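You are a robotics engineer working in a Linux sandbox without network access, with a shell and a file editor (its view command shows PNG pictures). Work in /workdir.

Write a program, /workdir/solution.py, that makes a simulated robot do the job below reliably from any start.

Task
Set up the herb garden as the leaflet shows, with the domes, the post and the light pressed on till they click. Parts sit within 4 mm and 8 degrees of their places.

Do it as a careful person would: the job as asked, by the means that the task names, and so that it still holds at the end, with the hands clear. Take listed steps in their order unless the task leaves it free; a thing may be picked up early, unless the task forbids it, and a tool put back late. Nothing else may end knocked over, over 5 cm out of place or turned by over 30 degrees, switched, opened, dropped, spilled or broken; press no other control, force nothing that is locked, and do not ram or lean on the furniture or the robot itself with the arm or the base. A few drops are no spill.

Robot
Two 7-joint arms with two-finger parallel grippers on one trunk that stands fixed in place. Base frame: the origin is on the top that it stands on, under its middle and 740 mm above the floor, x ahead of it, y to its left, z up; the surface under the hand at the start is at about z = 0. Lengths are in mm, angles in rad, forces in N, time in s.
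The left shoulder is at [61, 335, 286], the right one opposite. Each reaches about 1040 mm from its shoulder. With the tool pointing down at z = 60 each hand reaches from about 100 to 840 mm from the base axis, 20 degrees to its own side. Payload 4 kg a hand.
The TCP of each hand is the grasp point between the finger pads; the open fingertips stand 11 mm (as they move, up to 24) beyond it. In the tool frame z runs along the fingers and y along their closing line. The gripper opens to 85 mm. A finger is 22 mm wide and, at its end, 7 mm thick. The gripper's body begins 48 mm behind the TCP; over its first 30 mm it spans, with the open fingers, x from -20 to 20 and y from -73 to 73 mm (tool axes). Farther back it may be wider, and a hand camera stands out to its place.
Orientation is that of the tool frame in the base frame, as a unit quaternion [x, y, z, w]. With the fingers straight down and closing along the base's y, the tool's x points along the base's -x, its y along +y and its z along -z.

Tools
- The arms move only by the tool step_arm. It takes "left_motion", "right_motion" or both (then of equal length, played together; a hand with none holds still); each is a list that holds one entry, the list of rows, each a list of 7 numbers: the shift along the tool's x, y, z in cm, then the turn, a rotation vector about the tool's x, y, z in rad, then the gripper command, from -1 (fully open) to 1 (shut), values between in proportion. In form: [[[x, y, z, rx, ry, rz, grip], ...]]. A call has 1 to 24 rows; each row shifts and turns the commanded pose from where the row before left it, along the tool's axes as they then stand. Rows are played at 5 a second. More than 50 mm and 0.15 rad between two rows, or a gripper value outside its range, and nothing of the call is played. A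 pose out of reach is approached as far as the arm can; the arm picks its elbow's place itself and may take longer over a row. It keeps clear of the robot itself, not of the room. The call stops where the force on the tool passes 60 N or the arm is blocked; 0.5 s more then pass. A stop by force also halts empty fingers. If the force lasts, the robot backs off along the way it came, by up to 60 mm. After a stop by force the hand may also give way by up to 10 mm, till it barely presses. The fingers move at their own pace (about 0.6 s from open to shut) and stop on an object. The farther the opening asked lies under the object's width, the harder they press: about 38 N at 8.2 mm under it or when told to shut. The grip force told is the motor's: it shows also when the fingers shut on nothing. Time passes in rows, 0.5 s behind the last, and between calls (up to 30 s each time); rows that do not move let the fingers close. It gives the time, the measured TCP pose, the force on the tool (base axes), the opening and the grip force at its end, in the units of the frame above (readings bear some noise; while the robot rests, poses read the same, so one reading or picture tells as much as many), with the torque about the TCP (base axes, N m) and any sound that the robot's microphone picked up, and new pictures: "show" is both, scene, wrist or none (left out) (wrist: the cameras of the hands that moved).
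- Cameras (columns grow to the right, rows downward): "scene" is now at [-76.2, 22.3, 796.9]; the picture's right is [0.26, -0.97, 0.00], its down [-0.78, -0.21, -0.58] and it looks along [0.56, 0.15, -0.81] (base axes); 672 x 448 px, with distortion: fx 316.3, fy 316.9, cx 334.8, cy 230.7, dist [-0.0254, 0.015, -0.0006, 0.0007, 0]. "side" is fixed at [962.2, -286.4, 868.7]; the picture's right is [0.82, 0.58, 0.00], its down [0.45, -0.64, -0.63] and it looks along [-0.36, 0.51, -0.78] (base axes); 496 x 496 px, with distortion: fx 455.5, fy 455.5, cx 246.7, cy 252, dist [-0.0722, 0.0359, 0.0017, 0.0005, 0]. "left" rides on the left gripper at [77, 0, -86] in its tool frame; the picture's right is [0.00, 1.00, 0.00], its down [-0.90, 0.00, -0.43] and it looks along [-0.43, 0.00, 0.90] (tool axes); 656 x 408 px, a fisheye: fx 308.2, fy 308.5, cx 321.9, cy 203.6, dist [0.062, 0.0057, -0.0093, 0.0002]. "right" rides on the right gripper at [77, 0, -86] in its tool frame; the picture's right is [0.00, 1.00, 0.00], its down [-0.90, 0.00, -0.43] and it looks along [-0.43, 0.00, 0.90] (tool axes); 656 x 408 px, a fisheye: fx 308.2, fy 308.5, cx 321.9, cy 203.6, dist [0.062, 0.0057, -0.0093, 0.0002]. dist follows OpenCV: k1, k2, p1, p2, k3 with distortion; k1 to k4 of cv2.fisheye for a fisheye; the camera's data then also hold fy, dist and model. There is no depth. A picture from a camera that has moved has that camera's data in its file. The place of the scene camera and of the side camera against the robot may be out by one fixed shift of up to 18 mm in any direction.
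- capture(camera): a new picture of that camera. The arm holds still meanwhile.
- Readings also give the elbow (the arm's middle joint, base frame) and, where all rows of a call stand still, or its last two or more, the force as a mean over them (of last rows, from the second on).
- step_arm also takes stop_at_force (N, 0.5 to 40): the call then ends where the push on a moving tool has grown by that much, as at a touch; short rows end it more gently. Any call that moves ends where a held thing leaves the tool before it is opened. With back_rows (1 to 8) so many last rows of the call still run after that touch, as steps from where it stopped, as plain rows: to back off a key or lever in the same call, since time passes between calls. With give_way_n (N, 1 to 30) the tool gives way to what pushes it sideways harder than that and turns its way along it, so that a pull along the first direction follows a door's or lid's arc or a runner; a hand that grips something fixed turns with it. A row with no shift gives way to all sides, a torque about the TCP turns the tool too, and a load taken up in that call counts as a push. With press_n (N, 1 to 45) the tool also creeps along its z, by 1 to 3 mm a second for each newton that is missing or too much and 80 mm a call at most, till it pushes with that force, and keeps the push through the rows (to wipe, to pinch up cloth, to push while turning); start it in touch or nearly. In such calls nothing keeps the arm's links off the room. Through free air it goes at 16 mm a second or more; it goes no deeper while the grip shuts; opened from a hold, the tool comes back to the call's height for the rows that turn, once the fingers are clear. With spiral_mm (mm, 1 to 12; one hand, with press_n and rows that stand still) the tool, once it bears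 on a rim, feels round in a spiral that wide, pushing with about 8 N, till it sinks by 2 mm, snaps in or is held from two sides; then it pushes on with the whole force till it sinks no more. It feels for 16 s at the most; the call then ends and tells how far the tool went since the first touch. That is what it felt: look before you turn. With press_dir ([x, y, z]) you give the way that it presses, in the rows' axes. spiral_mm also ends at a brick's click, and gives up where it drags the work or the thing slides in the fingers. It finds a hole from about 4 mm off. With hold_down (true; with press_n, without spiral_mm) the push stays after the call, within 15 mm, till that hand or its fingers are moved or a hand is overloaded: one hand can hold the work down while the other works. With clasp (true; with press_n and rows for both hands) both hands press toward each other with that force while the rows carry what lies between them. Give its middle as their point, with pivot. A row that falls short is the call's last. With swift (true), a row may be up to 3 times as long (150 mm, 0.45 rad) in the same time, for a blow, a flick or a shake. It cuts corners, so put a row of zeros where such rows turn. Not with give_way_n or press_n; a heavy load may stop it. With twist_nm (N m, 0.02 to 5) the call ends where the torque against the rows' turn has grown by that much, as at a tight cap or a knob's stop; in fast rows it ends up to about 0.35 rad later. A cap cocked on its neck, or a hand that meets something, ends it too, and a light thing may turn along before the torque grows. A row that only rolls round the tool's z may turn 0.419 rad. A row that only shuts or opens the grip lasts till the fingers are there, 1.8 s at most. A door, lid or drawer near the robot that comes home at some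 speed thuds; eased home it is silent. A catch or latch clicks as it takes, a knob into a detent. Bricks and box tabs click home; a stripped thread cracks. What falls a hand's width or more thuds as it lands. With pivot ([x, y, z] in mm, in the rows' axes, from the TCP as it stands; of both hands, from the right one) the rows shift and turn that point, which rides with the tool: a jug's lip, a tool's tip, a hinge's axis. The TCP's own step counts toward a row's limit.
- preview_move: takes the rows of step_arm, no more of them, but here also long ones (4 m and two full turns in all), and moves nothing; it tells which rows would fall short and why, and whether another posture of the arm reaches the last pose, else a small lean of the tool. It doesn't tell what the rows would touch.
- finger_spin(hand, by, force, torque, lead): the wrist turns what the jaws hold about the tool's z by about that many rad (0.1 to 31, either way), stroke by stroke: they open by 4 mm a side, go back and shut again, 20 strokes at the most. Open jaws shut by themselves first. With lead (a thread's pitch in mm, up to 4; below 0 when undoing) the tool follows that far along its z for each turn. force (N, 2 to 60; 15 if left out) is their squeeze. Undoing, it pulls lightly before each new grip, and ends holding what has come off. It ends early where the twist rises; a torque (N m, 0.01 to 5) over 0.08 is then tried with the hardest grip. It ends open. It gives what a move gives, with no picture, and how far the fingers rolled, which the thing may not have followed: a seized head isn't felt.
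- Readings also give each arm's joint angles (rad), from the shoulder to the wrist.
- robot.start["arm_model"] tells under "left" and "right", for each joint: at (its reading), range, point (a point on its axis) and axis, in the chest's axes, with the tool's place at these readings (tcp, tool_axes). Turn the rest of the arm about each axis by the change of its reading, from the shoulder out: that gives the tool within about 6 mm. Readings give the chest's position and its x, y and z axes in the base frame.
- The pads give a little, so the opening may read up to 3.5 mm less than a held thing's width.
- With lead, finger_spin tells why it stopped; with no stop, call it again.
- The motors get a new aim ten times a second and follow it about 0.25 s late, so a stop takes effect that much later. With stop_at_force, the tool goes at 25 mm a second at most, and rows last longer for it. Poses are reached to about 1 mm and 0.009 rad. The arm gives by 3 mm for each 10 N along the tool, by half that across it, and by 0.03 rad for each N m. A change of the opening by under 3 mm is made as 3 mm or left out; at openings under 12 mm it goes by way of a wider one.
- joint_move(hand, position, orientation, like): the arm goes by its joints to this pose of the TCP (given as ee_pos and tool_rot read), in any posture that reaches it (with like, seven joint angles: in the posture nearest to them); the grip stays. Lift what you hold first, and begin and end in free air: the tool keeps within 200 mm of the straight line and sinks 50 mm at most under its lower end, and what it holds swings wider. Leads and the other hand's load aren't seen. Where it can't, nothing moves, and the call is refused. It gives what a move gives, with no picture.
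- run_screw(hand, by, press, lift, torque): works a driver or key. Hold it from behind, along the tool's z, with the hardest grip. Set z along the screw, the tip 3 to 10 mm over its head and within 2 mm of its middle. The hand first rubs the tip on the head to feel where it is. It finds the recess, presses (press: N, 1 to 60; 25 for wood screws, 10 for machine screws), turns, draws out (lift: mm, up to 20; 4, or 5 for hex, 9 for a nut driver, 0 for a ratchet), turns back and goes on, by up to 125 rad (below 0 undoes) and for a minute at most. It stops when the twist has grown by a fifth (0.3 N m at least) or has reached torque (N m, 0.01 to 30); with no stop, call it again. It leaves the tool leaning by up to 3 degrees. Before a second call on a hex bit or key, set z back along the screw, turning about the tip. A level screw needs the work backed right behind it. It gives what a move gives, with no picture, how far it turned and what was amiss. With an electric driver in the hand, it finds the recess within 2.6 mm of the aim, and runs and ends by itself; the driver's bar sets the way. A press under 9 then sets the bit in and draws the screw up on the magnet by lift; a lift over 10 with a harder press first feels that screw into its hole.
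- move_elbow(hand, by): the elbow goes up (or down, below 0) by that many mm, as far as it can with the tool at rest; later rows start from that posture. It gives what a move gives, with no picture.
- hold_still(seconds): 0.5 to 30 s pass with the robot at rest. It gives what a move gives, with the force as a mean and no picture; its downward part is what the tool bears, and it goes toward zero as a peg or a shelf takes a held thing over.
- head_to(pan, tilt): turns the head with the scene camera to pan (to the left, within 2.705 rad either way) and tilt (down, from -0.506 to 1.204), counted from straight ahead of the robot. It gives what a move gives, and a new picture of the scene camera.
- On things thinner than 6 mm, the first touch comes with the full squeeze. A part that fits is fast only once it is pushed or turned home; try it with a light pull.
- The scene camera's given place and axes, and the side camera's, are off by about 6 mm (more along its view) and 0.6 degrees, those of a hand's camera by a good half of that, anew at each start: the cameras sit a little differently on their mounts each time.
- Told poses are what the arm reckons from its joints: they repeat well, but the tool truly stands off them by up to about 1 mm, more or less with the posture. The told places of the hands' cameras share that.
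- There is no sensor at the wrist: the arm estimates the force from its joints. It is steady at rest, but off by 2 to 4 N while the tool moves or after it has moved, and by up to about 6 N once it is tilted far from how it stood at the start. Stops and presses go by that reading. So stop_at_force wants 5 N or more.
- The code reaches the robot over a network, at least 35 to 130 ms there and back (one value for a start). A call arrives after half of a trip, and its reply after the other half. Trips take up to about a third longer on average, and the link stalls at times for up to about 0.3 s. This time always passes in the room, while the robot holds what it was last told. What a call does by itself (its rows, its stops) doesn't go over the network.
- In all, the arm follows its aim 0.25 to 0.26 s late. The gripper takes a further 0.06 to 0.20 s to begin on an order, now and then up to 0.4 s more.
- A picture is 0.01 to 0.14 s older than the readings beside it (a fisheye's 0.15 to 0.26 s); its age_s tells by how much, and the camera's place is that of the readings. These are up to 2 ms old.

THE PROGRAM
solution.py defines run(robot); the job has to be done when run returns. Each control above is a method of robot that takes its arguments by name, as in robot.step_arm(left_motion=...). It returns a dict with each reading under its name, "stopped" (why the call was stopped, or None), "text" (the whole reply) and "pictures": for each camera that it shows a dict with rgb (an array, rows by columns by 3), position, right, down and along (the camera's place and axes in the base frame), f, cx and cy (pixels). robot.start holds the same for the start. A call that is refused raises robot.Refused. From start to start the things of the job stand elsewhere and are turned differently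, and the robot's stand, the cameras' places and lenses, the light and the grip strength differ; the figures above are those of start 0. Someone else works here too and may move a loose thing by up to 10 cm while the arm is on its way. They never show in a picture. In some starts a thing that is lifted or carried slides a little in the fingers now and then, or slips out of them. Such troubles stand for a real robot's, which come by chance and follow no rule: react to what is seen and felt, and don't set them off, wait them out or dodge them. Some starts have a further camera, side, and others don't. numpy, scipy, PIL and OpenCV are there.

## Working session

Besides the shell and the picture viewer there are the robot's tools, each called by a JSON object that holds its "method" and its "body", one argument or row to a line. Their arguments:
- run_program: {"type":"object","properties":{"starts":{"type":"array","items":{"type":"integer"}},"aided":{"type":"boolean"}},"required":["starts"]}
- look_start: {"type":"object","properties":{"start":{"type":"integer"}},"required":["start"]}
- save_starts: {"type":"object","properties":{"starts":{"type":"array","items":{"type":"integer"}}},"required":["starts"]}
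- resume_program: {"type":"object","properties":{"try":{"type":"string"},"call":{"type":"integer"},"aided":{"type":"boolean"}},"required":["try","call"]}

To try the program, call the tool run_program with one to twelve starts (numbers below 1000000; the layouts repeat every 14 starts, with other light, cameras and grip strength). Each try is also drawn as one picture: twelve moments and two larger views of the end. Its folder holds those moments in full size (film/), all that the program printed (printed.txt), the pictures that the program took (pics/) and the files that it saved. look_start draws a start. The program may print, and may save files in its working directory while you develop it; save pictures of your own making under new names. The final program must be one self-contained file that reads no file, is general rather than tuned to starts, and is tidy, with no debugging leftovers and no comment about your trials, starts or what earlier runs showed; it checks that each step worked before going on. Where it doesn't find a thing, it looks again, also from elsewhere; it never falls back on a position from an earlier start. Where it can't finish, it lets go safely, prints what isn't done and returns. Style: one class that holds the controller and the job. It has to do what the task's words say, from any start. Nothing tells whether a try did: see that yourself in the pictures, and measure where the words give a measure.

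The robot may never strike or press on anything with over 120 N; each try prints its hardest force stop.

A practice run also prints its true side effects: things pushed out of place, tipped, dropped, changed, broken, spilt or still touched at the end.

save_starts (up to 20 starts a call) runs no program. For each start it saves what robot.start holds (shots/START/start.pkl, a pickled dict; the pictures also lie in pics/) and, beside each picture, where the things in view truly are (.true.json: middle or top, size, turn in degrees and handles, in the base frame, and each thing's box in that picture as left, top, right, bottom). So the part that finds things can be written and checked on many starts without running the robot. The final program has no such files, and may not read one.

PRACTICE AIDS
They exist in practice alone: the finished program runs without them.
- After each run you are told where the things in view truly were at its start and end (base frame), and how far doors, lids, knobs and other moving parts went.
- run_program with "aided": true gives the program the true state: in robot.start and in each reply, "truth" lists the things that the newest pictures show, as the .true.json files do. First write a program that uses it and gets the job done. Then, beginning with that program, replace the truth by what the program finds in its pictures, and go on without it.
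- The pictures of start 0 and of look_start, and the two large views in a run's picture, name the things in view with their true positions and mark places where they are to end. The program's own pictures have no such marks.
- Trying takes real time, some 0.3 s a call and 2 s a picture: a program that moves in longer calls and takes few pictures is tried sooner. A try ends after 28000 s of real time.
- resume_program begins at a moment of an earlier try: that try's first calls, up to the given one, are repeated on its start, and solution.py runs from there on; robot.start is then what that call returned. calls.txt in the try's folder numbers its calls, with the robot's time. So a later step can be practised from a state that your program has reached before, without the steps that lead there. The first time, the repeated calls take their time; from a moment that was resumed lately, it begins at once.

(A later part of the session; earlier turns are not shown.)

```bash
cd /workdir && cat dev/src/b_shapes.py dev/src/c_arm.py
```

```text
# ---------------------------------------------------------------- the things

BOARD_TOP = 10.0
DECK_TOP = 82.0
SOCKET_Y = 73.5
HOLES = (-86.0, 0.0, 86.0)
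RIB_X = 43.0


def visible_edges(solids, rims):
    """The edge points of the coloured solids and of the rims, without those that lie within another solid."""
    groups = [(body.edges, body.colour, body) for body in solids if body.colour] + [(rim, "", None) for rim in rims]
    keep = [np.all([distance(other, edges.points, 1.0) > 0.3 for other in solids if other is not body] + [
        np.ones(len(edges.points), bool)], 0) if body else slice(None) for edges, _, body in groups]
    merged = Record(**{name: np.vstack([np.empty((0, 3))] + [getattr(group[0], name)[kept] for group, kept in
                                                             zip(groups, keep)])
                       for name in ("points", "along", "first", "second")})
    merged.colour = np.concatenate([[]] + [np.full(len(group[0].points[kept]), group[1])
                                           for group, kept in zip(groups, keep)])
    merged.sharp = (merged.colour == "") | ((merged.first * merged.second).sum(1) < 0.5)
    return merged


def kind(name, solids, rims=(), rests=(), twins=(0,), round=False):
    """A kind of thing. `rests` are the ways it can lie other than upright, `twins` the turns that look alike."""
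    corners = np.vstack([body.corners for body in solids])
    middle = (corners.min(0) + corners.max(0)) / 2
    rests = [shift(z=-apply(way, corners - middle)[:, 2].min()) @ way @ shift(*-middle) for way in (np.eye(4), *rests)]
    return Record(name=name, solids=solids, edges=visible_edges(solids, rims), corners=corners, middle=middle,
                  radius=np.linalg.norm(corners - middle, axis=1).max(), skin=skin(solids, 7.0), rests=rests,
                  twins=twins, round=round)


TANK = kind("tank", [box(135, 58, 0, 78, 28, colour="white"), box(21.8, 16.5, 0, 78, y=SOCKET_Y, colour="white")],
            [opening_rim(outline(131.3, 54.2, 26, 78)), opening_rim(trapezium(14.7, 10.6, 9.5, 78, SOCKET_Y))],
            twins=(0, 180))
DECK = kind("deck", [box(134.8, 58, 5.5, 10, 28, colour="black"), box(130, 53, 0, 5.5, 24, colour="black"),
                     box(2.5, 17, 10, 23, x=RIB_X), box(2.5, 17, 10, 23, x=-RIB_X)],
            [opening_rim(circle(19.7, 10, x)) for x in HOLES])
BASKET = kind("basket", [lathe((12.3, 0), (19.5, 39), colour="white"), lathe((24.6, 39), (24.6, 41), colour="white"),
                         lathe((21.8, 41), (21.8, 52), colour="white")], [opening_rim(circle(18.1, 52))],
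              rests=[turn("x", 74), turn("x", 180)], round=True)
PLUG = kind("plug", [lathe((8, 0), (14.3, 40), (14.3, 56), colour="brown")], rests=[turn("x", 82), turn("x", 180)],
            round=True)
DOME = kind("dome", [lathe((24.1, 0), (24.1, 10), (23.2, 16.5), (20.4, 22.5), (15.8, 26.8), (8, 29), colour="blue")],
            rests=[turn("x", 20), turn("x", 180)], round=True)
POST = kind("post", [solid(trapezium(14, 10, 9, 0), trapezium(14, 10, 9, 35), colour="black"),
                     solid(trapezium(11.3, 7.9, 6.8, 35), trapezium(11.3, 7.9, 6.8, 199), colour="white")],
            rests=[turn("x", 90)], twins=(0, 102, 180, 258))
LIGHT = kind("light", [box(115, 26.5, 2, 20, 23, colour="white"), box(15.7, 17, 5, 20, y=43, colour="white"),
                       box(19, 14.4, 0, 22, y=SOCKET_Y, colour="white")])
PARTS_BOARD = kind("parts board", [box(130, 150, 0, 9.5, 12, colour="green"), box(18, 115, 9.5, 24, x=-22),
                                   box(16, 3, 9.5, 26, x=104, y=62), box(16, 3, 9.5, 26, x=104, y=-29)],
                   [opening_rim(shift(y=y)[:3, 3] + circle(11.4, 24, -22)) for y in (-90, 0, 90)],
                   twins=(0, 90, 180, 270))
FAR_BOARD = kind("far board", [box(140, 150, 0, 9.5, 12, colour="green")], twins=(0, 90))

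# Room that the left hand leaves to the leaflet, to its own arm's foot and to the head's mast.
KEEP_OUT = kind("keep-out", [solid(outline(320, 125, 0, 0, 580, -100), outline(320, 35, 0, 280, 580, -200)),
                             box(50, 50, 0, 340, 50, x=60, y=332), box(60, 60, 0, 900, 60, x=-25)])


def grip_family(point, headings, pitches, width, depth, squeeze, play, cost=0.0, fits=True, aside=0.0, skew=0.0):
    """Grips that close on a point of a thing, `depth` behind the fingertips.

    The jaws come `play` wider than the thing and shut to `squeeze` under its width. With `aside`, a pitched
    finger meets the point that much nearer to its lower corner. With `skew` they come turned by that angle and
    straighten the thing as they shut. `fits` tells whether the grips serve to fit the thing.
    """
    def tool(heading, pitch):
        return pointing(*point, heading, pitch) @ shift(x=aside * np.sign(pitch), z=depth - fingertip(width))

    return [Record(tool=tool(heading + skew, pitch), hold=tool(heading, pitch), width=width,
                   wide=min(width + play, 85.0), shut=max(width - squeeze, 0.0), cost=cost + abs(pitch) / 12, fits=fits)
            for heading in headings for pitch in pitches]


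def both_ways(*angles):
    return [sign * angle for angle in angles for sign in (1, -1)]


def low_grips(x, y, headings, pitches, width, floor, **options):
    """Grips on a low thing whose fingers end just over the floor, however they are pitched."""
    return [grip for pitch in pitches for grip in
            grip_family((x, y, floor + 11 * abs(np.sin(np.radians(pitch)))), headings, [pitch], width, 0.0, **options)]


AROUND = range(0, 360, 15)
DECK.grips = [grip for x in (RIB_X, -RIB_X) for grip in
              low_grips(x, 0, (90, 270), [0] + both_ways(8, 16, 24), 5.0, 12.0, squeeze=5, play=26)]
BASKET.grips = (grip_family((0, 0, 48.5), AROUND, [0, 10, -10], 43.5, 4.0, 5, 22)
                + grip_family((0, 0, 48.5), AROUND, both_ways(20, 30, 40, 50, 60, 70, 80), 49.0, 9.0, 6, 18, 1.0))
PLUG.grips = grip_family((0, 0, 49), AROUND, [0] + both_ways(10, 20, 30, 40, 50, 60, 70, 80), 29.0, 6.5, 5, 20)
DOME.grips = (grip_family((0, 0, 2.5), AROUND, [0], 48.0, 0.0, 9, 18)
              + grip_family((0, 0, 4.0), AROUND, both_ways(10), 48.0, 0.0, 9, 18, 1.0)
              + [grip for pitch in (20, 30, 40) for grip in
                 grip_family((0, 0, 2 + 5 * np.sin(np.radians(pitch))), AROUND, both_ways(pitch), 48.0, 0.0, 9, 18,
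                             pitch / 10, aside=6.0)])
POST.grips = (grip_family((0, 0, 188), (0, 180), [0] + both_ways(10, 20, 30), 14.0, 14.0, 14, 26)
              + [grip for z in (105, 135, 185) for grip in
                 grip_family((0, 0, z), (90, 270), both_ways(70, 80, 90), 24.0, 9.5, 24, 24, fits=False)])
LIGHT.grips = (low_grips(0, SOCKET_Y, (90, 270), [0] + both_ways(10, 20, 30), 38.0, 4.0, squeeze=38, play=24)
               + [grip for skew in (0, 12, -12, 24, -24) for x, y, heading, width in
                  ((0, SOCKET_Y, 90, 38.0), (0, 46, 90, 30.0), (42, 0, 0, 54.0), (-42, 0, 0, 54.0),
                   (70, 0, 0, 54.0), (-70, 0, 0, 54.0))
                  for grip in low_grips(x, y, (heading, heading + 180), (0, 25, 40, 50, 56, 61), width, 2.5,
                                        squeeze=width, play=26 + abs(skew), fits=False, skew=skew,
                                        cost=abs(skew) / 3 + np.hypot(x, y - 10) / 20)])

# For each part: how far above its seat it is brought, how far above it a rim can catch it, the height on the part
# of what surrounds the seat, the push that sets it (N), and where a part that clicks can be pressed from above.
for _part, *_values in ((DECK, 35, 6, 0, 8, None), (BASKET, 60, 39, 39, 0, None), (PLUG, 70, 49, 49, 0, None),
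                        (DOME, 40, 9, -1, 22, (0, 0, 29)), (POST, 55, 28, 0, 30, (0, 0, 199)),
                        (LIGHT, 40, 17, 0, 34, (0, SOCKET_Y, 22))):
    _part.lead, _part.entry, _part.ledge, _part.push, _part.button = _values
APPROACH = 55.0
LIFT = 45.0

# Places, headings and tilts of the tool from which the hand camera sees the whole work area from all sides.
SURVEY = [(520, 330, 200, -90, 40), (330, 170, 230, -80, 0), (300, 300, 200, -130, 15), (400, 200, 200, 0, 15),
          (500, 200, 190, 0, -25), (600, 170, 250, -50, 20), (760, 260, 200, -20, 40), (850, 150, 190, 20, 50),
          (570, 230, 250, 60, 25), (560, 100, 200, 90, 40), (380, 100, 190, 95, 25), (340, 250, 240, 90, 0)]
UNKNOWN = kind("unknown", [box(520, 200, 0, 120, x=620, y=200)])


class Setback(Exception):
    """A step didn't go as planned; the job looks again and goes on from what it finds."""


class Stuck(Exception):
    """The job can't go on."""


class HerbGarden:
    """The arm's controller, what the hand camera tells about the table, and the job."""

    def __init__(self, robot):
        self.robot = robot
        self.reply = robot.start
        self.opening = 85.0
        self.heard = ""
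        self.things = [Record(kind=part, pose=None, last=None, in_hand=None, seated=part is TANK, clicked=False)
                       for part in [TANK, PARTS_BOARD, FAR_BOARD, DECK, POST, LIGHT] + 3 * [BASKET, PLUG, DOME]]
        self.tank = self.things[0]
        self.seats = self.list_seats()
        self.grip = None
        self.table = None
        self.light_in_reach = False
        self.held = None
        self.grip_lists = {}
        self.mount = np.eye(4)
        self.gain = np.ones(3)
        self.calibrated = False
        self.read_arm_model(robot.start)

    # ------------------------------------------------------------ kinematics

    def read_arm_model(self, start):
        model = start["arm_model"]["left"]
        chest = np.eye(4)
        chest[:3] = np.c_[np.transpose(start["chest axes"]), start["chest position"]]
        self.limits = np.array(model["range"], float).T
        self.joint_points = apply(chest, model["point"])
        self.joint_axes = unit(np.array(model["axis"]) @ chest[:3, :3].T)
        self.joint_readings = np.array(model["at"], float)
        self.model_tool = chest @ motion(model["tcp"], rotvec(np.transpose(model["tool_axes"])))
        tool, points, axes = self.forward(np.zeros((1, 7)))
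        self.shoulder, self.straight_tool = points[0, 1], tool[0, :3, :3]
        self.links = np.diff([points[0, 1, 2], points[0, 3, 2], points[0, 5, 2], tool[0, 2, 3]])
        self.senses = np.sign(axes[0, :, 1] + axes[0, :, 2])

    def forward(self, joints):
        """The tool's poses, and a point on each joint's axis with that axis, for rows of joint angles."""
        steps = motion(0.0, (joints - self.joint_readings)[..., None] * self.joint_axes)
        steps[..., :3, 3] = self.joint_points - np.einsum("njab,jb->nja", steps[..., :3, :3], self.joint_points)
        for joint in range(1, 7):
            steps[:, joint] = steps[:, joint - 1] @ steps[:, joint]
        points = np.einsum("njab,jb->nja", steps[..., :3, :3], self.joint_points) + steps[..., :3, 3]
        return steps[:, 6] @ self.model_tool, points, np.einsum("njab,jb->nja", steps[..., :3, :3], self.joint_axes)

    def elbow_up(self, tools):
        """Rough joint angles for tool poses, with the elbow straight above the line to the wrist."""
        upper, fore, hand = self.links
        way = tools[:, :3, 3] - hand * tools[:, :3, 2] - self.shoulder
        span = np.clip(np.linalg.norm(way, axis=1), 1.01 * abs(upper - fore), upper + fore - 1)
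        heading = np.arctan2(way[:, 1], way[:, 0])
        pitch = (np.arctan2(np.hypot(way[:, 0], way[:, 1]), way[:, 2])
                 - np.arccos((upper ** 2 + span ** 2 - fore ** 2) / (2 * upper * span)))
        bend = np.arccos((span ** 2 - upper ** 2 - fore ** 2) / (2 * upper * fore))
        forearm = (turn("z", np.degrees(heading)) @ turn("y", np.degrees(pitch + bend)))[:, :3, :3]
        wrist = np.swapaxes(forearm, 1, 2) @ tools[:, :3, :3] @ self.straight_tool.T
        sense = np.where(wrist[:, 0, 2] < -0.5 * np.abs(wrist[:, 1, 2]), -1.0, 1.0)
        return self.senses * np.c_[heading, pitch, 0 * pitch, bend,
                                   np.arctan2(sense * wrist[:, 1, 2], sense * wrist[:, 0, 2]),
                                   sense * np.arccos(np.clip(wrist[:, 2, 2], -1, 1)),
                                   np.arctan2(sense * wrist[:, 2, 1], -sense * wrist[:, 2, 0])]

    def solve(self, tools, joints=None, rounds=6):
        """Joint angles as near to the tool poses as the arm gets, and how far off they leave it."""
        joints = self.elbow_up(tools) if joints is None else np.broadcast_to(joints, (len(tools), 7))
        for attempt in range(rounds + 1):
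            joints = np.clip(joints, self.limits[0] + 0.03, self.limits[1] - 0.03)
            reached, points, axes = self.forward(joints)
            error = np.c_[(tools - reached)[:, :3, 3] / 300, rotvec(tools @ inverse(reached))]
            if attempt == rounds:
                return joints, 300 * np.linalg.norm(error, axis=1)
            jacobian = np.concatenate([np.cross(axes, reached[:, None, :3, 3] - points) / 300, axes], 2)
            normal = np.swapaxes(jacobian, 1, 2) @ jacobian + 3e-3 * np.eye(6)
            step = (jacobian @ np.linalg.solve(normal, error[..., None]))[..., 0]
            joints = joints + step / np.maximum(1, np.abs(step).max(1, keepdims=True) / 0.3)

    def strain(self, joints, miss):
        """A cost for postures near a limit, a stretched arm or a straight wrist; infinite out of reach."""
        room = np.minimum(joints - self.limits[0], self.limits[1] - joints) - [0, 0, 0, 0, 0, 0, 0.15]
        cost = 40 * np.maximum(0.35 - room, 0).sum(1) + 20 * np.maximum(0.3 - np.abs(joints[:, 5]), 0)
        cost += 3 * np.maximum(np.abs(joints[:, 4]) - 1.2, 0)
        return np.where((miss < 1.5) & (room.min(1) > 0.06), cost, np.inf)

    # ------------------------------------------------------------ keeping clear

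    def gaps(self, tools, points, things, limit=30.0):
        """For each tool pose, the least distance from points that ride on the tool to the things."""
        least = np.full(len(tools), limit)
        for thing in things:
            local = inverse(thing.pose) @ tools
            middle = apply(inverse(local), [thing.kind.middle])[:, 0]
            outside = np.maximum(np.maximum(points.min(0) - middle, middle - points.max(0)), 0)
            near = np.linalg.norm(outside, axis=1) < thing.kind.radius + limit
            if near.any():
                placed = apply(local[near], points).astype(np.float32)
                for body in thing.kind.solids:
                    least[near] = np.minimum(least[near], distance(body, placed, limit).min(1))
        return least

    def obstacles(self, *but):
        things = [thing for thing in self.things if thing.pose is not None and thing is not self.held
                  and not any(thing is other for other in but)]
        return things + [Record(kind=KEEP_OUT, pose=np.eye(4))]

    def hazards(self):
        """What the arm stays away from; while a thing is lost, that is anything low over the table."""
        lost = [thing for thing in self.things if thing.pose is None]
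        return (self.obstacles() + [Record(kind=UNKNOWN, pose=np.eye(4))] * bool(lost)
                + [Record(kind=thing.kind, pose=thing.last) for thing in lost if thing.last is not None])

    def hand_points(self, opening):
        return np.vstack([skin(finger_solids(opening), 3.0), PALM_POINTS])

    def room(self, tools, points, things):
        """The least distance from points that ride on the tool to the things and the table."""
        height = (tools[:, 2, :3] @ points.T).min(1) + tools[:, 2, 3]
        return np.minimum(height, self.gaps(tools, points, things))

    def arm_room(self, joints, things):
        """The least distance from the forearm and the wrist to the things and the table."""
        tools, points, _ = self.forward(joints)
        flange = apply(tools, [[0, 0, -190]])[:, 0]
        shares = np.linspace(0, 1, 6)[:, None, None]
        spine = np.concatenate([points[:, 3] + shares * (points[:, 5] - points[:, 3]),
                                points[:, 5] + shares[1::2] * (flange - points[:, 5])])
        least = np.minimum(spine[..., 2], 80.0)
        for thing in things:
            local = apply(inverse(thing.pose), spine.reshape(-1, 3)).reshape(spine.shape)
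            for body in thing.kind.solids:
                least = np.minimum(least, distance(body, local, 80.0))
        return least.min(0) - 50

    # ------------------------------------------------------------ moving

    def tool(self, hand="left"):
        return motion(self.reply[hand + "_ee_pos"], Rotation.from_quat(self.reply[hand + "_tool_rot"]).as_rotvec())

    def joints(self):
        return np.array(self.reply["left_joint angles"], float)

    def width(self):
        return self.reply["left_gripper_width"]

    def force(self):
        return np.array(self.reply["left_contact_force"], float)

    def play(self, poses, hand="left", **options):
        """Plays one row to each pose in turn; returns why the arm stopped short, or None."""
        grip = float(np.clip(1 - 2 * self.opening / 85, -1, 1)) if hand == "left" else -1.0
        for first in range(0, len(poses), 22):
            chain = self.densified(np.concatenate([[self.tool(hand)], poses[first:first + 22]]))
            steps = inverse(chain[:-1]) @ chain[1:]
            rows = np.c_[steps[:, :3, 3] / 10, rotvec(steps), np.full(len(steps), grip)].tolist()
            for row in range(0, len(rows), 24):
                self.reply = self.robot.step_arm(**{hand + "_motion": [rows[row:row + 24]]}, **options)
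                self.heard += "".join(line for line in self.reply["text"].splitlines() if line.startswith("heard"))
                if self.reply["stopped"]:
                    return self.reply["stopped"]
        return None

    @staticmethod
    def densified(chain):
        """The chain of poses with every step short enough for a row."""
        length, angle = apart(chain[:-1], chain[1:])
        pieces = np.ceil(np.maximum(np.maximum(length / 49, angle / 8.4), 1e-6)).astype(int)
        return np.concatenate([chain[:1]] + [between(a, b, np.arange(1, n + 1) / n)
                                             for a, b, n in zip(chain[:-1], chain[1:], pieces)])

    def line(self, goal, step=25.0, hand="left", **options):
        start = self.tool(hand)
        length, angle = apart(start, goal)
        count = max(1, int(np.ceil(max(length / step, angle / 5))))
        return self.play(between(start, goal, np.arange(1, count + 1) / count), hand, **options)

    def settle(self, goal, point=(0.0, 0.0, 0.0)):
        """Goes the last little way to a pose, then makes up for what a point on the tool falls short by."""
        self.expect_free(self.line(goal, 12.0, **({"stop_at_force": 10} if self.held is None else {})))
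        for _ in range(3):
            miss = (apply(goal, [point]) - apply(self.tool(), [point]))[0]
            if np.linalg.norm(miss) < 0.6:
                return
            self.expect_free(self.line(shift(*miss) @ self.tool()))
        if np.linalg.norm(miss) > 3:
            raise Setback("the arm doesn't get to its pose")

    def set_jaws(self, opening):
        self.opening = opening
        self.play([self.tool()] * 2)

    @staticmethod
    def expect_free(stopped):
        if stopped:
            raise Setback(stopped)

    def route(self, goal, goal_joints):
        """Tool poses that lead to the goal over everything on the table, as low as leaves good room."""
        start, start_joints = self.tool(), self.joints()
        points = self.hand_points(max(self.opening, self.width()))
        if self.held:
            points = np.vstack([points, apply(self.held.in_hand, self.held.kind.skin)])
        things = self.hazards()
        share = np.linspace(0, 1, 41)[:, None]
        progress = np.clip((share - 0.1) / 0.8, 0, 1)
        seeds = start_joints + progress * (goal_joints - start_joints)
        swung = self.forward(seeds)[0]
        level = swung.copy()
        level[:, :3, 3] = start[:3, 3] + progress * (goal - start)[:3, 3]
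        at_ends = self.room(np.array([start, goal]), points, things) - 0.5
        from_ends = np.minimum(share, 1 - share)[:, 0]
        wanted = np.minimum(np.where(share[:, 0] < 0.5, *at_ends) + 80 * from_ends, 22)
        best = None
        for rise in (0, 20, 45, 80, 130, 200, 280):
            for base in (level, swung):
                height = max(start[2, 3], goal[2, 3]) + rise - base[:, 2, 3] if rise else 0 * from_ends
                ramp = np.sin(np.pi / 2 * np.minimum(from_ends / 0.25, 1))
                joints, _ = self.solve(shift(z=height * ramp) @ base, seeds, 8)
                tools = self.forward(joints)[0]
                lack = np.maximum(wanted - np.minimum(self.room(tools, points, things),
                                                      self.arm_room(joints, things)), 0).max()
                if np.abs(np.diff(joints, axis=0)).max() < 0.45 and (best is None or lack < best[0] - 1):
                    best = lack, joints, tools
            if best and best[0] < 1:
                break
        if best is None or best[0] > 12:
            raise Setback("no clear way for the arm")
        _, joints, tools = best
        tools[0], tools[-1] = start, goal
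        length, angle = apart(tools[:-1], tools[1:])
        pace = np.max([length / 40, angle / 7, np.abs(np.diff(joints, axis=0)).max(1) / 0.11], 0) + 1e-6
        clock = np.r_[0, np.cumsum(pace * np.interp(from_ends[1:], [0, 0.12], [2.0, 1.0]))]
        count = int(np.ceil(clock[-1]))
        index = np.minimum(np.interp(np.arange(1, count + 1) / count * clock[-1], clock, np.arange(41)), 40 - 1e-9)
        return np.array([between(tools[int(i)], tools[int(i) + 1], [i % 1])[0] for i in index])

    def travel(self, goal):
        joints, miss = self.solve(goal[None])
        if miss[0] > 3:
            raise Setback("a pose is out of reach")
        self.expect_free(self.play(self.route(goal, joints[0])))
        length, angle = apart(self.tool(), goal)
        if length > 15 or angle > 4:
            raise Setback("the arm fell short of its pose")

    def park_right_hand(self):
        start = self.tool("right")
        self.line(shift(z=430 - start[2, 3]) @ start, 40.0, "right")
        self.line(shift(*(np.array([450, -260, 430]) - start[:3, 3])) @ start, 45.0, "right")
```

```bash
cd /workdir && cat dev/src/d1_look.py dev/src/d2_fit.py dev/src/d3_find.py
```

```text
    # ------------------------------------------------------------ taking pictures

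    def look(self):
        self.reply = self.robot.hold_still(seconds=0.5)
        if self.held:
            self.held.pose = self.tool() @ self.held.in_hand
        return self.make_view(self.robot.capture(camera="left")["pictures"]["left"], self.tool(), self.width())

    def look_from(self, tools):
        """Views from those of the tool poses that the arm gets to."""
        views = []
        for tool in tools:
            try:
                self.travel(tool)
            except Setback:
                self.rise()
            views.append(self.look())
        return views

    def vantages(self, point, count, away=170.0):
        """Tool poses from which the camera sees a point from sides as different as can be."""
        heading, tilt = (grid.ravel() for grid in np.meshgrid(np.arange(0, 360, 30), [-15, 0, 20, 40, 55]))
        tools = np.concatenate([pointing(*point, heading, tilt) @ shift(z=-back) for back in (away, away + 70)])
        joints, miss = self.solve(tools)
        things, eyes = self.hazards(), apply(tools, [CAMERA])[:, 0]
        cost = self.strain(joints, miss) + np.linalg.norm(eyes - point, axis=1) / 30
        cost[(self.room(tools, self.hand_points(85.0), things) < 20) | (self.arm_room(joints, things) < 15)] = np.inf
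        for thing in self.obstacles():
            if min(distance(body, apply(inverse(thing.pose), [point]), 15.0)[0] for body in thing.kind.solids) > 10:
                cost += 15 * np.array([blocked(eye, [point], thing.kind.solids, thing.pose)[0] for eye in eyes])
        ways, chosen, at = unit(eyes - point), [], self.joints()
        while len(chosen) < count and np.isfinite(cost).any():
            chosen.append(np.argmin(cost + 1.5 * np.abs(joints - at).max(1)))
            cost = cost + 25 * np.exp((ways @ ways[chosen[-1]] - 1) / 0.15)
            at = joints[chosen[-1]]
        return tools[chosen]

    def make_view(self, picture, tool, width):
        told = motion(picture["position"], rotvec(np.c_[picture["right"], picture["down"], picture["along"]]))
        lens = Record(centre=np.array([picture["cx"], picture["cy"]]), focal=np.array([picture["f"], picture["fy"]]),
                      curve=np.r_[picture["dist"][::-1], 1.0])
        view = Record(told=told, lens=lens, tool=tool, width=width,
                      plain=cv2.GaussianBlur(picture["rgb"].astype(np.float32), (0, 0), 0.6))
        self.develop(view)
        return view

    def develop(self, view):
        """Balances a view's colours, and marks the pixels that neither the fingers nor the lens's rim hide."""
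        view.camera = view.told @ self.mount
        view.image = view.plain * self.gain.astype(np.float32)
        view.shares = colour_shares(view.image)
        rows, columns = view.image.shape[:2]
        across, down = np.meshgrid(np.arange(columns), np.arange(rows))
        inside = (np.hypot(across - view.lens.centre[0], down - view.lens.centre[1]) < 0.525 * columns) & (
            down < 0.9 * rows)
        fingers = shadow(view, finger_solids(view.width), view.tool, 3 if self.calibrated else 12)
        view.clear = (inside & (fingers == 0)).astype(np.float32)

    def balance(self, views):
        """Sets the colour gains by the table's wood."""
        floor = np.stack(np.meshgrid(np.arange(150, 1000, 10), np.arange(-20, 380, 10), 0), -1).reshape(-1, 3)
        colours = np.vstack([sample(view.plain, pixels)[sample(view.clear, pixels) > 0.99]
                             for view in views for pixels in [project(view, floor)]]) + 1
        tints = np.log(colours[:, ::2] / colours[:, 1:2])
        tint = np.array([0.22, -0.3])
        for reach in (0.2, 0.15, 0.1, 0.08, 0.08, 0.08):
            wood = (np.linalg.norm(tints - tint, axis=1) < reach) & (colours[:, 1] > np.median(colours[:, 1]) * 0.7)
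            tint = np.median(tints[wood], 0)
        self.gain = np.exp([0.12 - tint[0], 0, -0.23 - tint[1]]) * 110 / np.median(colours[wood, 1])

    # ------------------------------------------------------------ fitting models to pictures

    def in_sight(self, view, thing, points):
        """Which of a thing's points the view shows."""
        eye = view.camera[:3, 3]
        seen = sample(view.clear, project(view, points)) > 0.99
        for other in [thing] + [other for other in self.things if other is not thing and other.pose is not None]:
            way, middle = points[seen] - eye, apply(other.pose, [other.kind.middle])[0] - eye
            if len(way) and np.linalg.norm(np.cross(unit(way), middle), axis=1).min() < other.kind.radius:
                seen[seen] = ~blocked(eye, points[seen], other.kind.solids, other.pose)
        return seen

    def match_edges(self, view, thing, reach):
        """Looks across each visible edge of the model, `reach` mm either way, for the picture's edge."""
        edges, eye = thing.kind.edges, view.camera[:3, 3]
        way = edges.points - apply(inverse(thing.pose), [eye])[0]
        first, second = (edges.first * way).sum(1) < 0, (edges.second * way).sum(1) < 0
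        index = np.flatnonzero((first != second) | (first & edges.sharp))
        index = index[self.in_sight(view, thing, apply(thing.pose, edges.points[index]))]
        if len(index) < 4:
            return None
        points, axes = apply(thing.pose, edges.points[index]), thing.pose[:3, :3].T
        pixels = project(view, points)
        slopes = np.stack([project(view, points + 0.1 * step) - pixels for step in np.eye(3)], -1) / 0.1
        along = np.einsum("nab,nb->na", slopes, edges.along[index] @ axes)
        across = unit(along[:, ::-1] * [1, -1])
        pull = np.einsum("na,nab->nb", across, slopes)
        outward = np.where((pull * ((edges.first + edges.second)[index] @ axes)).sum(1) < 0, -1.0, 1.0)[:, None]
        across, pull = across * outward, pull * outward
        span = np.maximum(reach * np.linalg.norm(pull, axis=1), 2.0)[:, None]
        steps = np.arange(-np.ceil(span.max()) - 3, np.ceil(span.max()) + 3.1, 0.5)
        line = pixels[:, None] + steps[:, None] * across[:, None]
        band = line[:, :, None] + np.array([-0.3, 0, 0.3])[:, None] * along[:, None, None]
        change = np.linalg.norm(gaussian_filter1d(np.sqrt(sample(view.image, band).mean(2)), 1.6, 1, order=1), axis=2)
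        leaving = np.zeros_like(change)
        for colour in set(edges.colour[index]) - {""}:
            chosen = edges.colour[index] == colour
            share = sample(view.shares[colour], line[chosen])
            leaving[chosen] = np.maximum(-10 * gaussian_filter1d(share, 4.0, 1, order=1), 0)
        strength = change / (change + 0.15) * (0.4 + leaving) * (sample(view.clear, line) > 0.99)
        peaks = (change >= np.roll(change, 1, 1)) & (change > np.roll(change, -1, 1)) & (np.abs(steps) <= span)
        merit = peaks * strength * np.exp(-(steps / span) ** 2)
        row, best = np.arange(len(index)), np.clip(merit.argmax(1), 1, len(steps) - 2)
        before, at, after = (change[row, best + step] for step in (-1, 0, 1))
        offset = steps[best] + 0.25 * np.clip((before - after) / np.minimum(before - 2 * at + after, -1e-6), -1, 1)
        return Record(index=index, points=points, pull=pull, offset=offset, span=span[:, 0],
                      strength=(peaks * strength)[row, best], outline=(first != second)[index],
                      length=np.minimum(np.linalg.norm(along, axis=1), 8.0) / 8)

    def fit(self, things, views, spreads, reaches, frames=None, mount=False):
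        """Moves the things, and with `mount` the camera on the hand, till their edges meet those in the views.

        `spreads` tell how far each thing is expected to shift (mm) and turn (degrees) along the axes of its frame.
        """
        frames = frames or [shift(*apply(thing.pose, [thing.kind.middle])[0]) for thing in things]
        starts = [thing.pose for thing in things]
        scale = np.r_[1.0, 1.0, 1.0, np.radians([1, 1, 1])]
        prior = np.diag(1 / (np.vstack([spreads, MOUNT_SPREAD]) * scale).ravel() ** 2)
        state = np.zeros((len(things) + 1, 6))
        mounted = self.mount
        for reach in reaches:
            slopes, offsets, weights, widths = [np.empty((0, state.size))], [[]], [[]], [[]]
            for number, thing in enumerate(things):
                for view in views:
                    found = self.match_edges(view, thing, reach)
                    if found:
                        block = np.zeros((len(found.index),) + state.shape)
                        for column, frame, sign in [(number, frames[number], 1)] + [(-1, view.camera, -1)] * mount:
                            pull = sign * found.pull @ frame[:3, :3]
                            block[:, column] = np.c_[pull, np.cross(apply(inverse(frame), found.points), pull)]
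                        slopes.append(block.reshape(len(block), -1))
                        offsets.append(found.offset)
                        weights.append(found.strength * found.length)
                        widths.append(found.span)
            slopes, offsets, weights, widths = map(np.concatenate, (slopes, offsets, weights, widths))
            step = np.zeros(state.size)
            for share in (1.0, 0.6, 0.4, 0.3, 0.3):
                width = np.maximum(share * widths, 0.7)
                weighted = slopes.T * weights / (1 + ((offsets - slopes @ step) / width) ** 2) ** 2 / (0.6 + width) ** 2
                step = np.linalg.solve(weighted @ slopes + prior, weighted @ offsets - prior @ state.ravel())
            state += step.reshape(state.shape)
            moves = motion(state[:, :3], state[:, 3:])
            for thing, frame, start, move in zip(things, frames, starts, moves):
                thing.pose = frame @ move @ inverse(frame) @ start
            if mount:
                self.mount = mounted @ moves[-1]
                for view in views:
                    view.camera = view.told @ self.mount

    def agreement(self, thing, views):
        """From 0 to 1, how well the views bear out the thing's outline and colours, and how much of it they show."""
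        met = shown = 0.0
        for view in views:
            found = self.match_edges(view, thing, 2.5)
            if found:
                weight = found.length * np.where(found.outline, 1.0, 0.45)
                close = np.exp(-(found.offset / found.span) ** 2)
                met += (weight * close * np.minimum(found.strength / 0.6, 1)).sum()
                shown += weight.sum()
        return met / (shown + 1), shown

    # ------------------------------------------------------------ finding things

    def of_kind(self, *parts):
        return [thing for part in parts for thing in self.things if thing.kind is part]

    def hulls(self, views):
        """For each cell of the grid and each colour, how well the views agree that the cell has that colour."""
        cells = GRID.reshape(-1, 3)
        total = np.zeros((len(cells), len(PALETTE) + 1), np.float32)
        for view in views:
            pixels = project(view, cells)
            seen = np.flatnonzero(sample(view.clear, pixels) > 0.99)
            if self.tank.pose is not None:
                behind = seen[sample(shadow(view, TANK.solids, self.tank.pose), pixels[seen]) > 0]
                hidden = blocked(view.camera[:3, 3], cells[behind], TANK.solids, self.tank.pose)
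                seen = np.setdiff1d(seen, behind[hidden], True)
            total[seen] += sample(np.dstack([*view.shares.values(), view.clear]), pixels[seen])
        return (total[:, :-1] / np.maximum(total[:, -1:], 2)).reshape(GRID.shape[:3] + (-1,))

    @staticmethod
    def guesses(part, hulls, floors):
        """Resting poses in which a kind of thing fills its colours' hulls, with their scores, the best first."""
        def values(spots, cells, colours):
            x, y, z = (np.clip(spots[:, axis, None] + cells[:, axis], 0, GRID.shape[axis] - 1) for axis in range(3))
            return hulls[x, y, z, colours] ** 3

        stride = 1 + int(part.radius / 100)
        spots = np.argwhere(np.ones(GRID.shape[:2] + (1,), bool)[::stride, ::stride]) * stride
        out = []
        for rest in part.rests:
            pairs, colours = template(part, rest)
            headings = np.arange(0, 360, 360 if part.round and abs(rest[2, 2]) > 0.99 else 10)
            for pose in np.concatenate([shift(z=floor) @ turn("z", headings) for floor in floors]):
                inner, outer = np.round(apply(pose, pairs) / CELL).astype(int).swapaxes(0, 1)
                near = spots[values(spots, inner[:10], colours[:10]).mean(1) > 0.15]
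                for count, least in ((30, 0.08), (len(pairs), 0.12)):
                    score = (values(near, inner[:count], colours[:count])
                             - values(near, outer[:count], colours[:count])).mean(1)
                    near, score = near[score > least], score[score > least]
                out += [(score[i], shift(*GRID[tuple(near[i])]) @ pose @ rest, rest) for i in np.argsort(-score)[:60]]
        return sorted(out, key=lambda guess: -guess[0])

    def find(self, part, views, hulls, floors=(0, BOARD_TOP), within=(-np.inf, np.inf)):
        """Looks for the missing things of a kind between two values of x; those that it finds get their poses."""
        missing = [thing for thing in self.of_kind(part) if thing.pose is None]
        others = [thing for thing in self.obstacles() if "board" not in thing.kind.name + part.name]
        tried, found = [], []
        for score, pose, rest in self.guesses(part, hulls, floors) if missing else []:
            middle = apply(pose, [part.middle])[0]
            if (any(np.linalg.norm(middle - at) < min(0.7 * part.radius, 60) and way is rest and axis @ pose[:3, 2] > 0.88
                    for at, way, axis in tried) or not within[0] < middle[0] < within[1]
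                    or not self.on_table(middle, 0) or self.overlaps(part, pose, others)):
                continue
            tried.append((middle, rest, pose[:3, 2]))
            for twin in part.twins:
                guess = Record(kind=part, pose=pose @ turn("z", twin), score=score, twin=twin)
                self.fit([guess], views, [LOOSE if hasattr(part, "grips") else FLAT], (10, 6, 3, 2))
                guess.agreement, shown = self.agreement(guess, views)
                if guess.agreement > 0.52 and shown > 20:
                    found.append(guess)
            if len(tried) >= (8 + 10 * len(missing) if part.round else 3):
                break
        for guess in sorted(found, key=lambda guess: -guess.agreement - 0.1 * guess.score):
            if missing and not self.overlaps(part, guess.pose, others):
                others.append(missing.pop(0))
                others[-1].pose = guess.pose
                self.level(others[-1], views)

    def level(self, thing, views):
        """Stands a thing that is all but upright truly so, and gives a round one a level x axis."""
        if thing.kind.round:
            axis = thing.pose[:3, 2]
            thing.pose = (shift(*thing.pose[:3, 3]) @ turn("z", np.degrees(np.arctan2(axis[0], -axis[1])))
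                          @ turn("x", lean(thing.pose)))
        floors = np.array([0, BOARD_TOP, DECK_TOP])
        floor = floors[np.abs(floors - thing.pose[2, 3]).argmin()]
        if thing.kind is DOME and lean(thing.pose) < 45 and thing.pose[2, 3] < 20:
            self.rest_dome(thing, views)
        elif lean(thing.pose) < (4 if thing.kind.round else 1) and abs(thing.pose[2, 3] - floor) < 2.5:
            thing.pose = shift(*thing.pose[:2, 3], floor) @ turn("z", heading_of(thing.pose))
            self.fit([thing], views, [FLAT], (3, 2))

    def rest_dome(self, dome, views):
        """A dome's outline hardly tells its tilt, so it is tried both flat and leaning on a board's edge."""
        around = apply(turn("z", np.arange(0, 360, 2.0)), [[24, 0, 0]])[:, 0]
        start, options = dome.pose, []
        for tilts, bonus in (([0], 0.02), (np.arange(8, 28), 0)):
            dome.pose = start
            heading, tilt = (grid.ravel() for grid in np.meshgrid(np.arange(0, 360, 10), tilts))
            for _ in range(3):
                x, y, _ = apply(dome.pose, [DOME.middle])[0]
                poses = shift(x, y) @ turn("z", heading) @ turn("x", tilt) @ shift(*-DOME.middle)
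                rim = apply(poses, around)
                height = (np.nan_to_num(self.bare_height(rim)) - rim[..., 2]).max(1)
                dome.pose = shift(z=height.min()) @ poses[height.argmin()]
                self.fit([dome], views, [(3, 3, 0.05, 0.03, 0.03, 0.03)], (4, 2))
            if not options or height.min() < options[0][2] + 1:
                options.append((self.agreement(dome, views)[0] + bonus, dome.pose, height.min()))
        dome.pose = max(options, key=lambda option: option[0])[1]

    @staticmethod
    def overlaps(part, pose, things):
        """Whether a thing at a pose would lie partly within one of the things."""
        core = apply(pose, part.middle + 0.7 * (part.skin - part.middle))
        return any((distance(body, apply(inverse(thing.pose), core), 1.0) < 0).mean() > 0.1
                   for thing in things for body in thing.kind.solids)

    def on_table(self, points, margin):
        return (points[..., :2] @ self.table[:, :2].T + self.table[:, 2]).max(-1) < -margin

    def bare_height(self, points):
        """The height of the table or board under points; not a number off the table."""
        height = np.where(self.on_table(points, 25), 0.0, np.nan)
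        for board in self.of_kind(PARTS_BOARD, FAR_BOARD):
            if board.pose is not None:
                local = apply(inverse(board.pose), points * [1, 1, 0] + [0, 0, 5])
                height[distance(board.kind.solids[0], local, 1.0) < 0] = BOARD_TOP
        return height

    def calibrate(self, views):
        """Finds the colour cast, the table's outline and how the camera truly sits on the hand."""
        self.balance(views)
        for view in views:
            self.develop(view)
        hulls = self.hulls(views)
        top = cv2.erode((hulls[:, :, 0, :2].sum(2) > 0.6).astype(np.uint8), np.ones((3, 3), np.uint8))
        _, labels, sizes, _ = cv2.connectedComponentsWithStats(top)
        cells = np.isin(labels, 1 + np.flatnonzero(sizes[1:, cv2.CC_STAT_AREA] > 300))
        self.table = ConvexHull(GRID[:, :, 0, :2][cells]).equations - [0, 0, 1.5 * CELL]
        marks = [Record(kind=part, pose=pose) for part in (TANK, DECK) for pose in
                 [pose for _, pose, _ in self.guesses(part, hulls, (0,))[:40]
                  if not self.overlaps(part, pose, self.obstacles())][:1]]
        self.fit(marks, views, [(8, 8, 10 * (mark.kind is DECK) + 0.05, 0.03, 0.03, 6) for mark in marks],
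                 (14, 10, 7, 4, 2.5, 2), mount=True)
        self.calibrated = True
        for view in views:
            self.develop(view)

    def find_missing(self, views):
        if self.tank.pose is None:
            self.find_garden(views)
        if self.tank.pose is not None:
            hulls, middle = self.hulls(views), self.tank.pose[0, 3]
            on_garden = (DECK_TOP,) if self.seats[0].thing else (DECK_TOP - 6,)
            for part in (DECK, LIGHT, PLUG, DOME, BASKET, POST):
                self.find(part, views, hulls)
                self.find(part, views, hulls, on_garden)
            self.find(PARTS_BOARD, views, hulls, (0,), (-np.inf, middle))
            self.find(FAR_BOARD, views, hulls, (0,), (middle, np.inf))
        return all(thing.pose is not None for thing in self.things)

    def find_garden(self, views):
        """Finds the tank, by the deck once that is on it, and with it all that has been fitted."""
        deck = self.seats[0].thing
        if deck is None:
            return self.find(TANK, views, self.hulls(views), (0,))
        self.find(DECK, views, self.hulls(views), (deck.last[2, 3],))
        if deck.pose is None:
            return
        options = []
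        for twin in (0, 180):
            move = shift(*deck.pose[:2, 3], 0) @ turn("z", heading_of(deck.pose) + twin - heading_of(deck.last)) @ shift(
                *-deck.last[:2, 3], 0)
            guess = Record(kind=TANK, pose=move @ self.tank.last)
            options.append((self.agreement(guess, views)[0] + 0.05 * move[0, 0], move))
        for thing in self.things:
            if thing.seated:
                thing.pose = max(options, key=lambda option: option[0])[1] @ thing.last
        self.follow_garden(views)

    def survey(self):
        """Looks over the table, calibrates the camera and finds everything."""
        views = self.look_from([pointing(*place) for place in SURVEY])
        self.calibrate(views)
        if not self.find_missing(views):
            self.search(views)
        self.fit(self.things, views, [FLAT if lean(thing.pose) < 0.5 else LOOSE for thing in self.things],
                 (3, 2, 2), mount=True)
        for thing in self.things:
            self.level(thing, views)

    def search(self, views=()):
        """Looks for what is missing: around where it was last, then over the whole table, then from elsewhere."""
        views = list(views)
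        places = [apply(thing.last, [thing.kind.middle])[0] for thing in self.things
                  if thing.pose is None and thing.last is not None]
        rounds = [lambda: self.vantages(np.r_[places[0][:2], 40], 4, 200.0)] * bool(places)
        rounds += [lambda: [pointing(*place) for place in SURVEY]] * (not views)
        rounds += [lambda x=x: np.concatenate([self.vantages(np.array([x, y, 20.0]), 3) for y in (60, 340)])
                   for x in (230, 450, 700, 950)]
        for tools in rounds:
            views += self.look_from(tools())
            if self.find_missing(views):
                return
        raise Stuck("not found: " + ", ".join(thing.kind.name for thing in self.things if thing.pose is None))

    # ------------------------------------------------------------ keeping track

    def lose(self, thing):
        for other in self.things:
            if other.pose is not None and (other is thing or thing.seated and other.seated):
                other.last, other.pose = other.pose, None

    def follow(self, thing, views, spread=FLAT):
        """Fits a resting thing to new views; returns whether it is still there, as far as they show."""
        before = thing.pose
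        if self.agreement(thing, views)[1] < 8:
            return True
        self.fit([thing], views, [spread], (7, 4, 2.5, 2))
        if self.agreement(thing, views)[0] > 0.5:
            return True
        thing.pose = before
        return False

    def follow_garden(self, views):
        """Follows the tank with all that is on it; returns whether it is still there."""
        deck = self.seats[0].thing
        anchor = deck or self.tank
        before = anchor.pose
        there = self.follow(anchor, views)
        for thing in self.things:
            if thing.seated and thing is not anchor:
                thing.pose = anchor.pose @ inverse(before) @ thing.pose
        return there

    def check(self, view, *but):
        """Makes sure that what the view shows is where it was."""
        gone = [] if self.follow_garden([view]) else [self.tank]
        for thing in self.obstacles(*but)[:-1]:
            if not thing.seated:
                agreement, shown = self.agreement(thing, [view])
                if agreement < 0.3 and shown > max(12, thing.kind.radius / 3):
                    gone.append(thing)
        for thing in gone:
            self.lose(thing)
        if gone:
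            raise Setback("moved: " + ", ".join(thing.kind.name for thing in gone))

    def fit_in_hand(self, view):
        """Measures how the held thing sits between the fingers."""
        thing, best = self.held, None
        for spread, reaches in (((1.5, 0.4, 1.0, 1.5, 3, 1.5), (5, 3, 2, 1.5)),
                                ((6, 0.6, 6, 3, 12, 3), (14, 10, 7, 4, 2.5, 1.5))):
            thing.pose = view.tool @ thing.in_hand
            self.fit([thing], [view], [spread], reaches, [view.tool])
            agreement = self.agreement(thing, [view])[0]
            if best is None or agreement > best[0] + 0.03:
                best = agreement, thing.pose
        thing.pose = best[1]
        thing.in_hand = inverse(view.tool) @ thing.pose
        return best[0]
```

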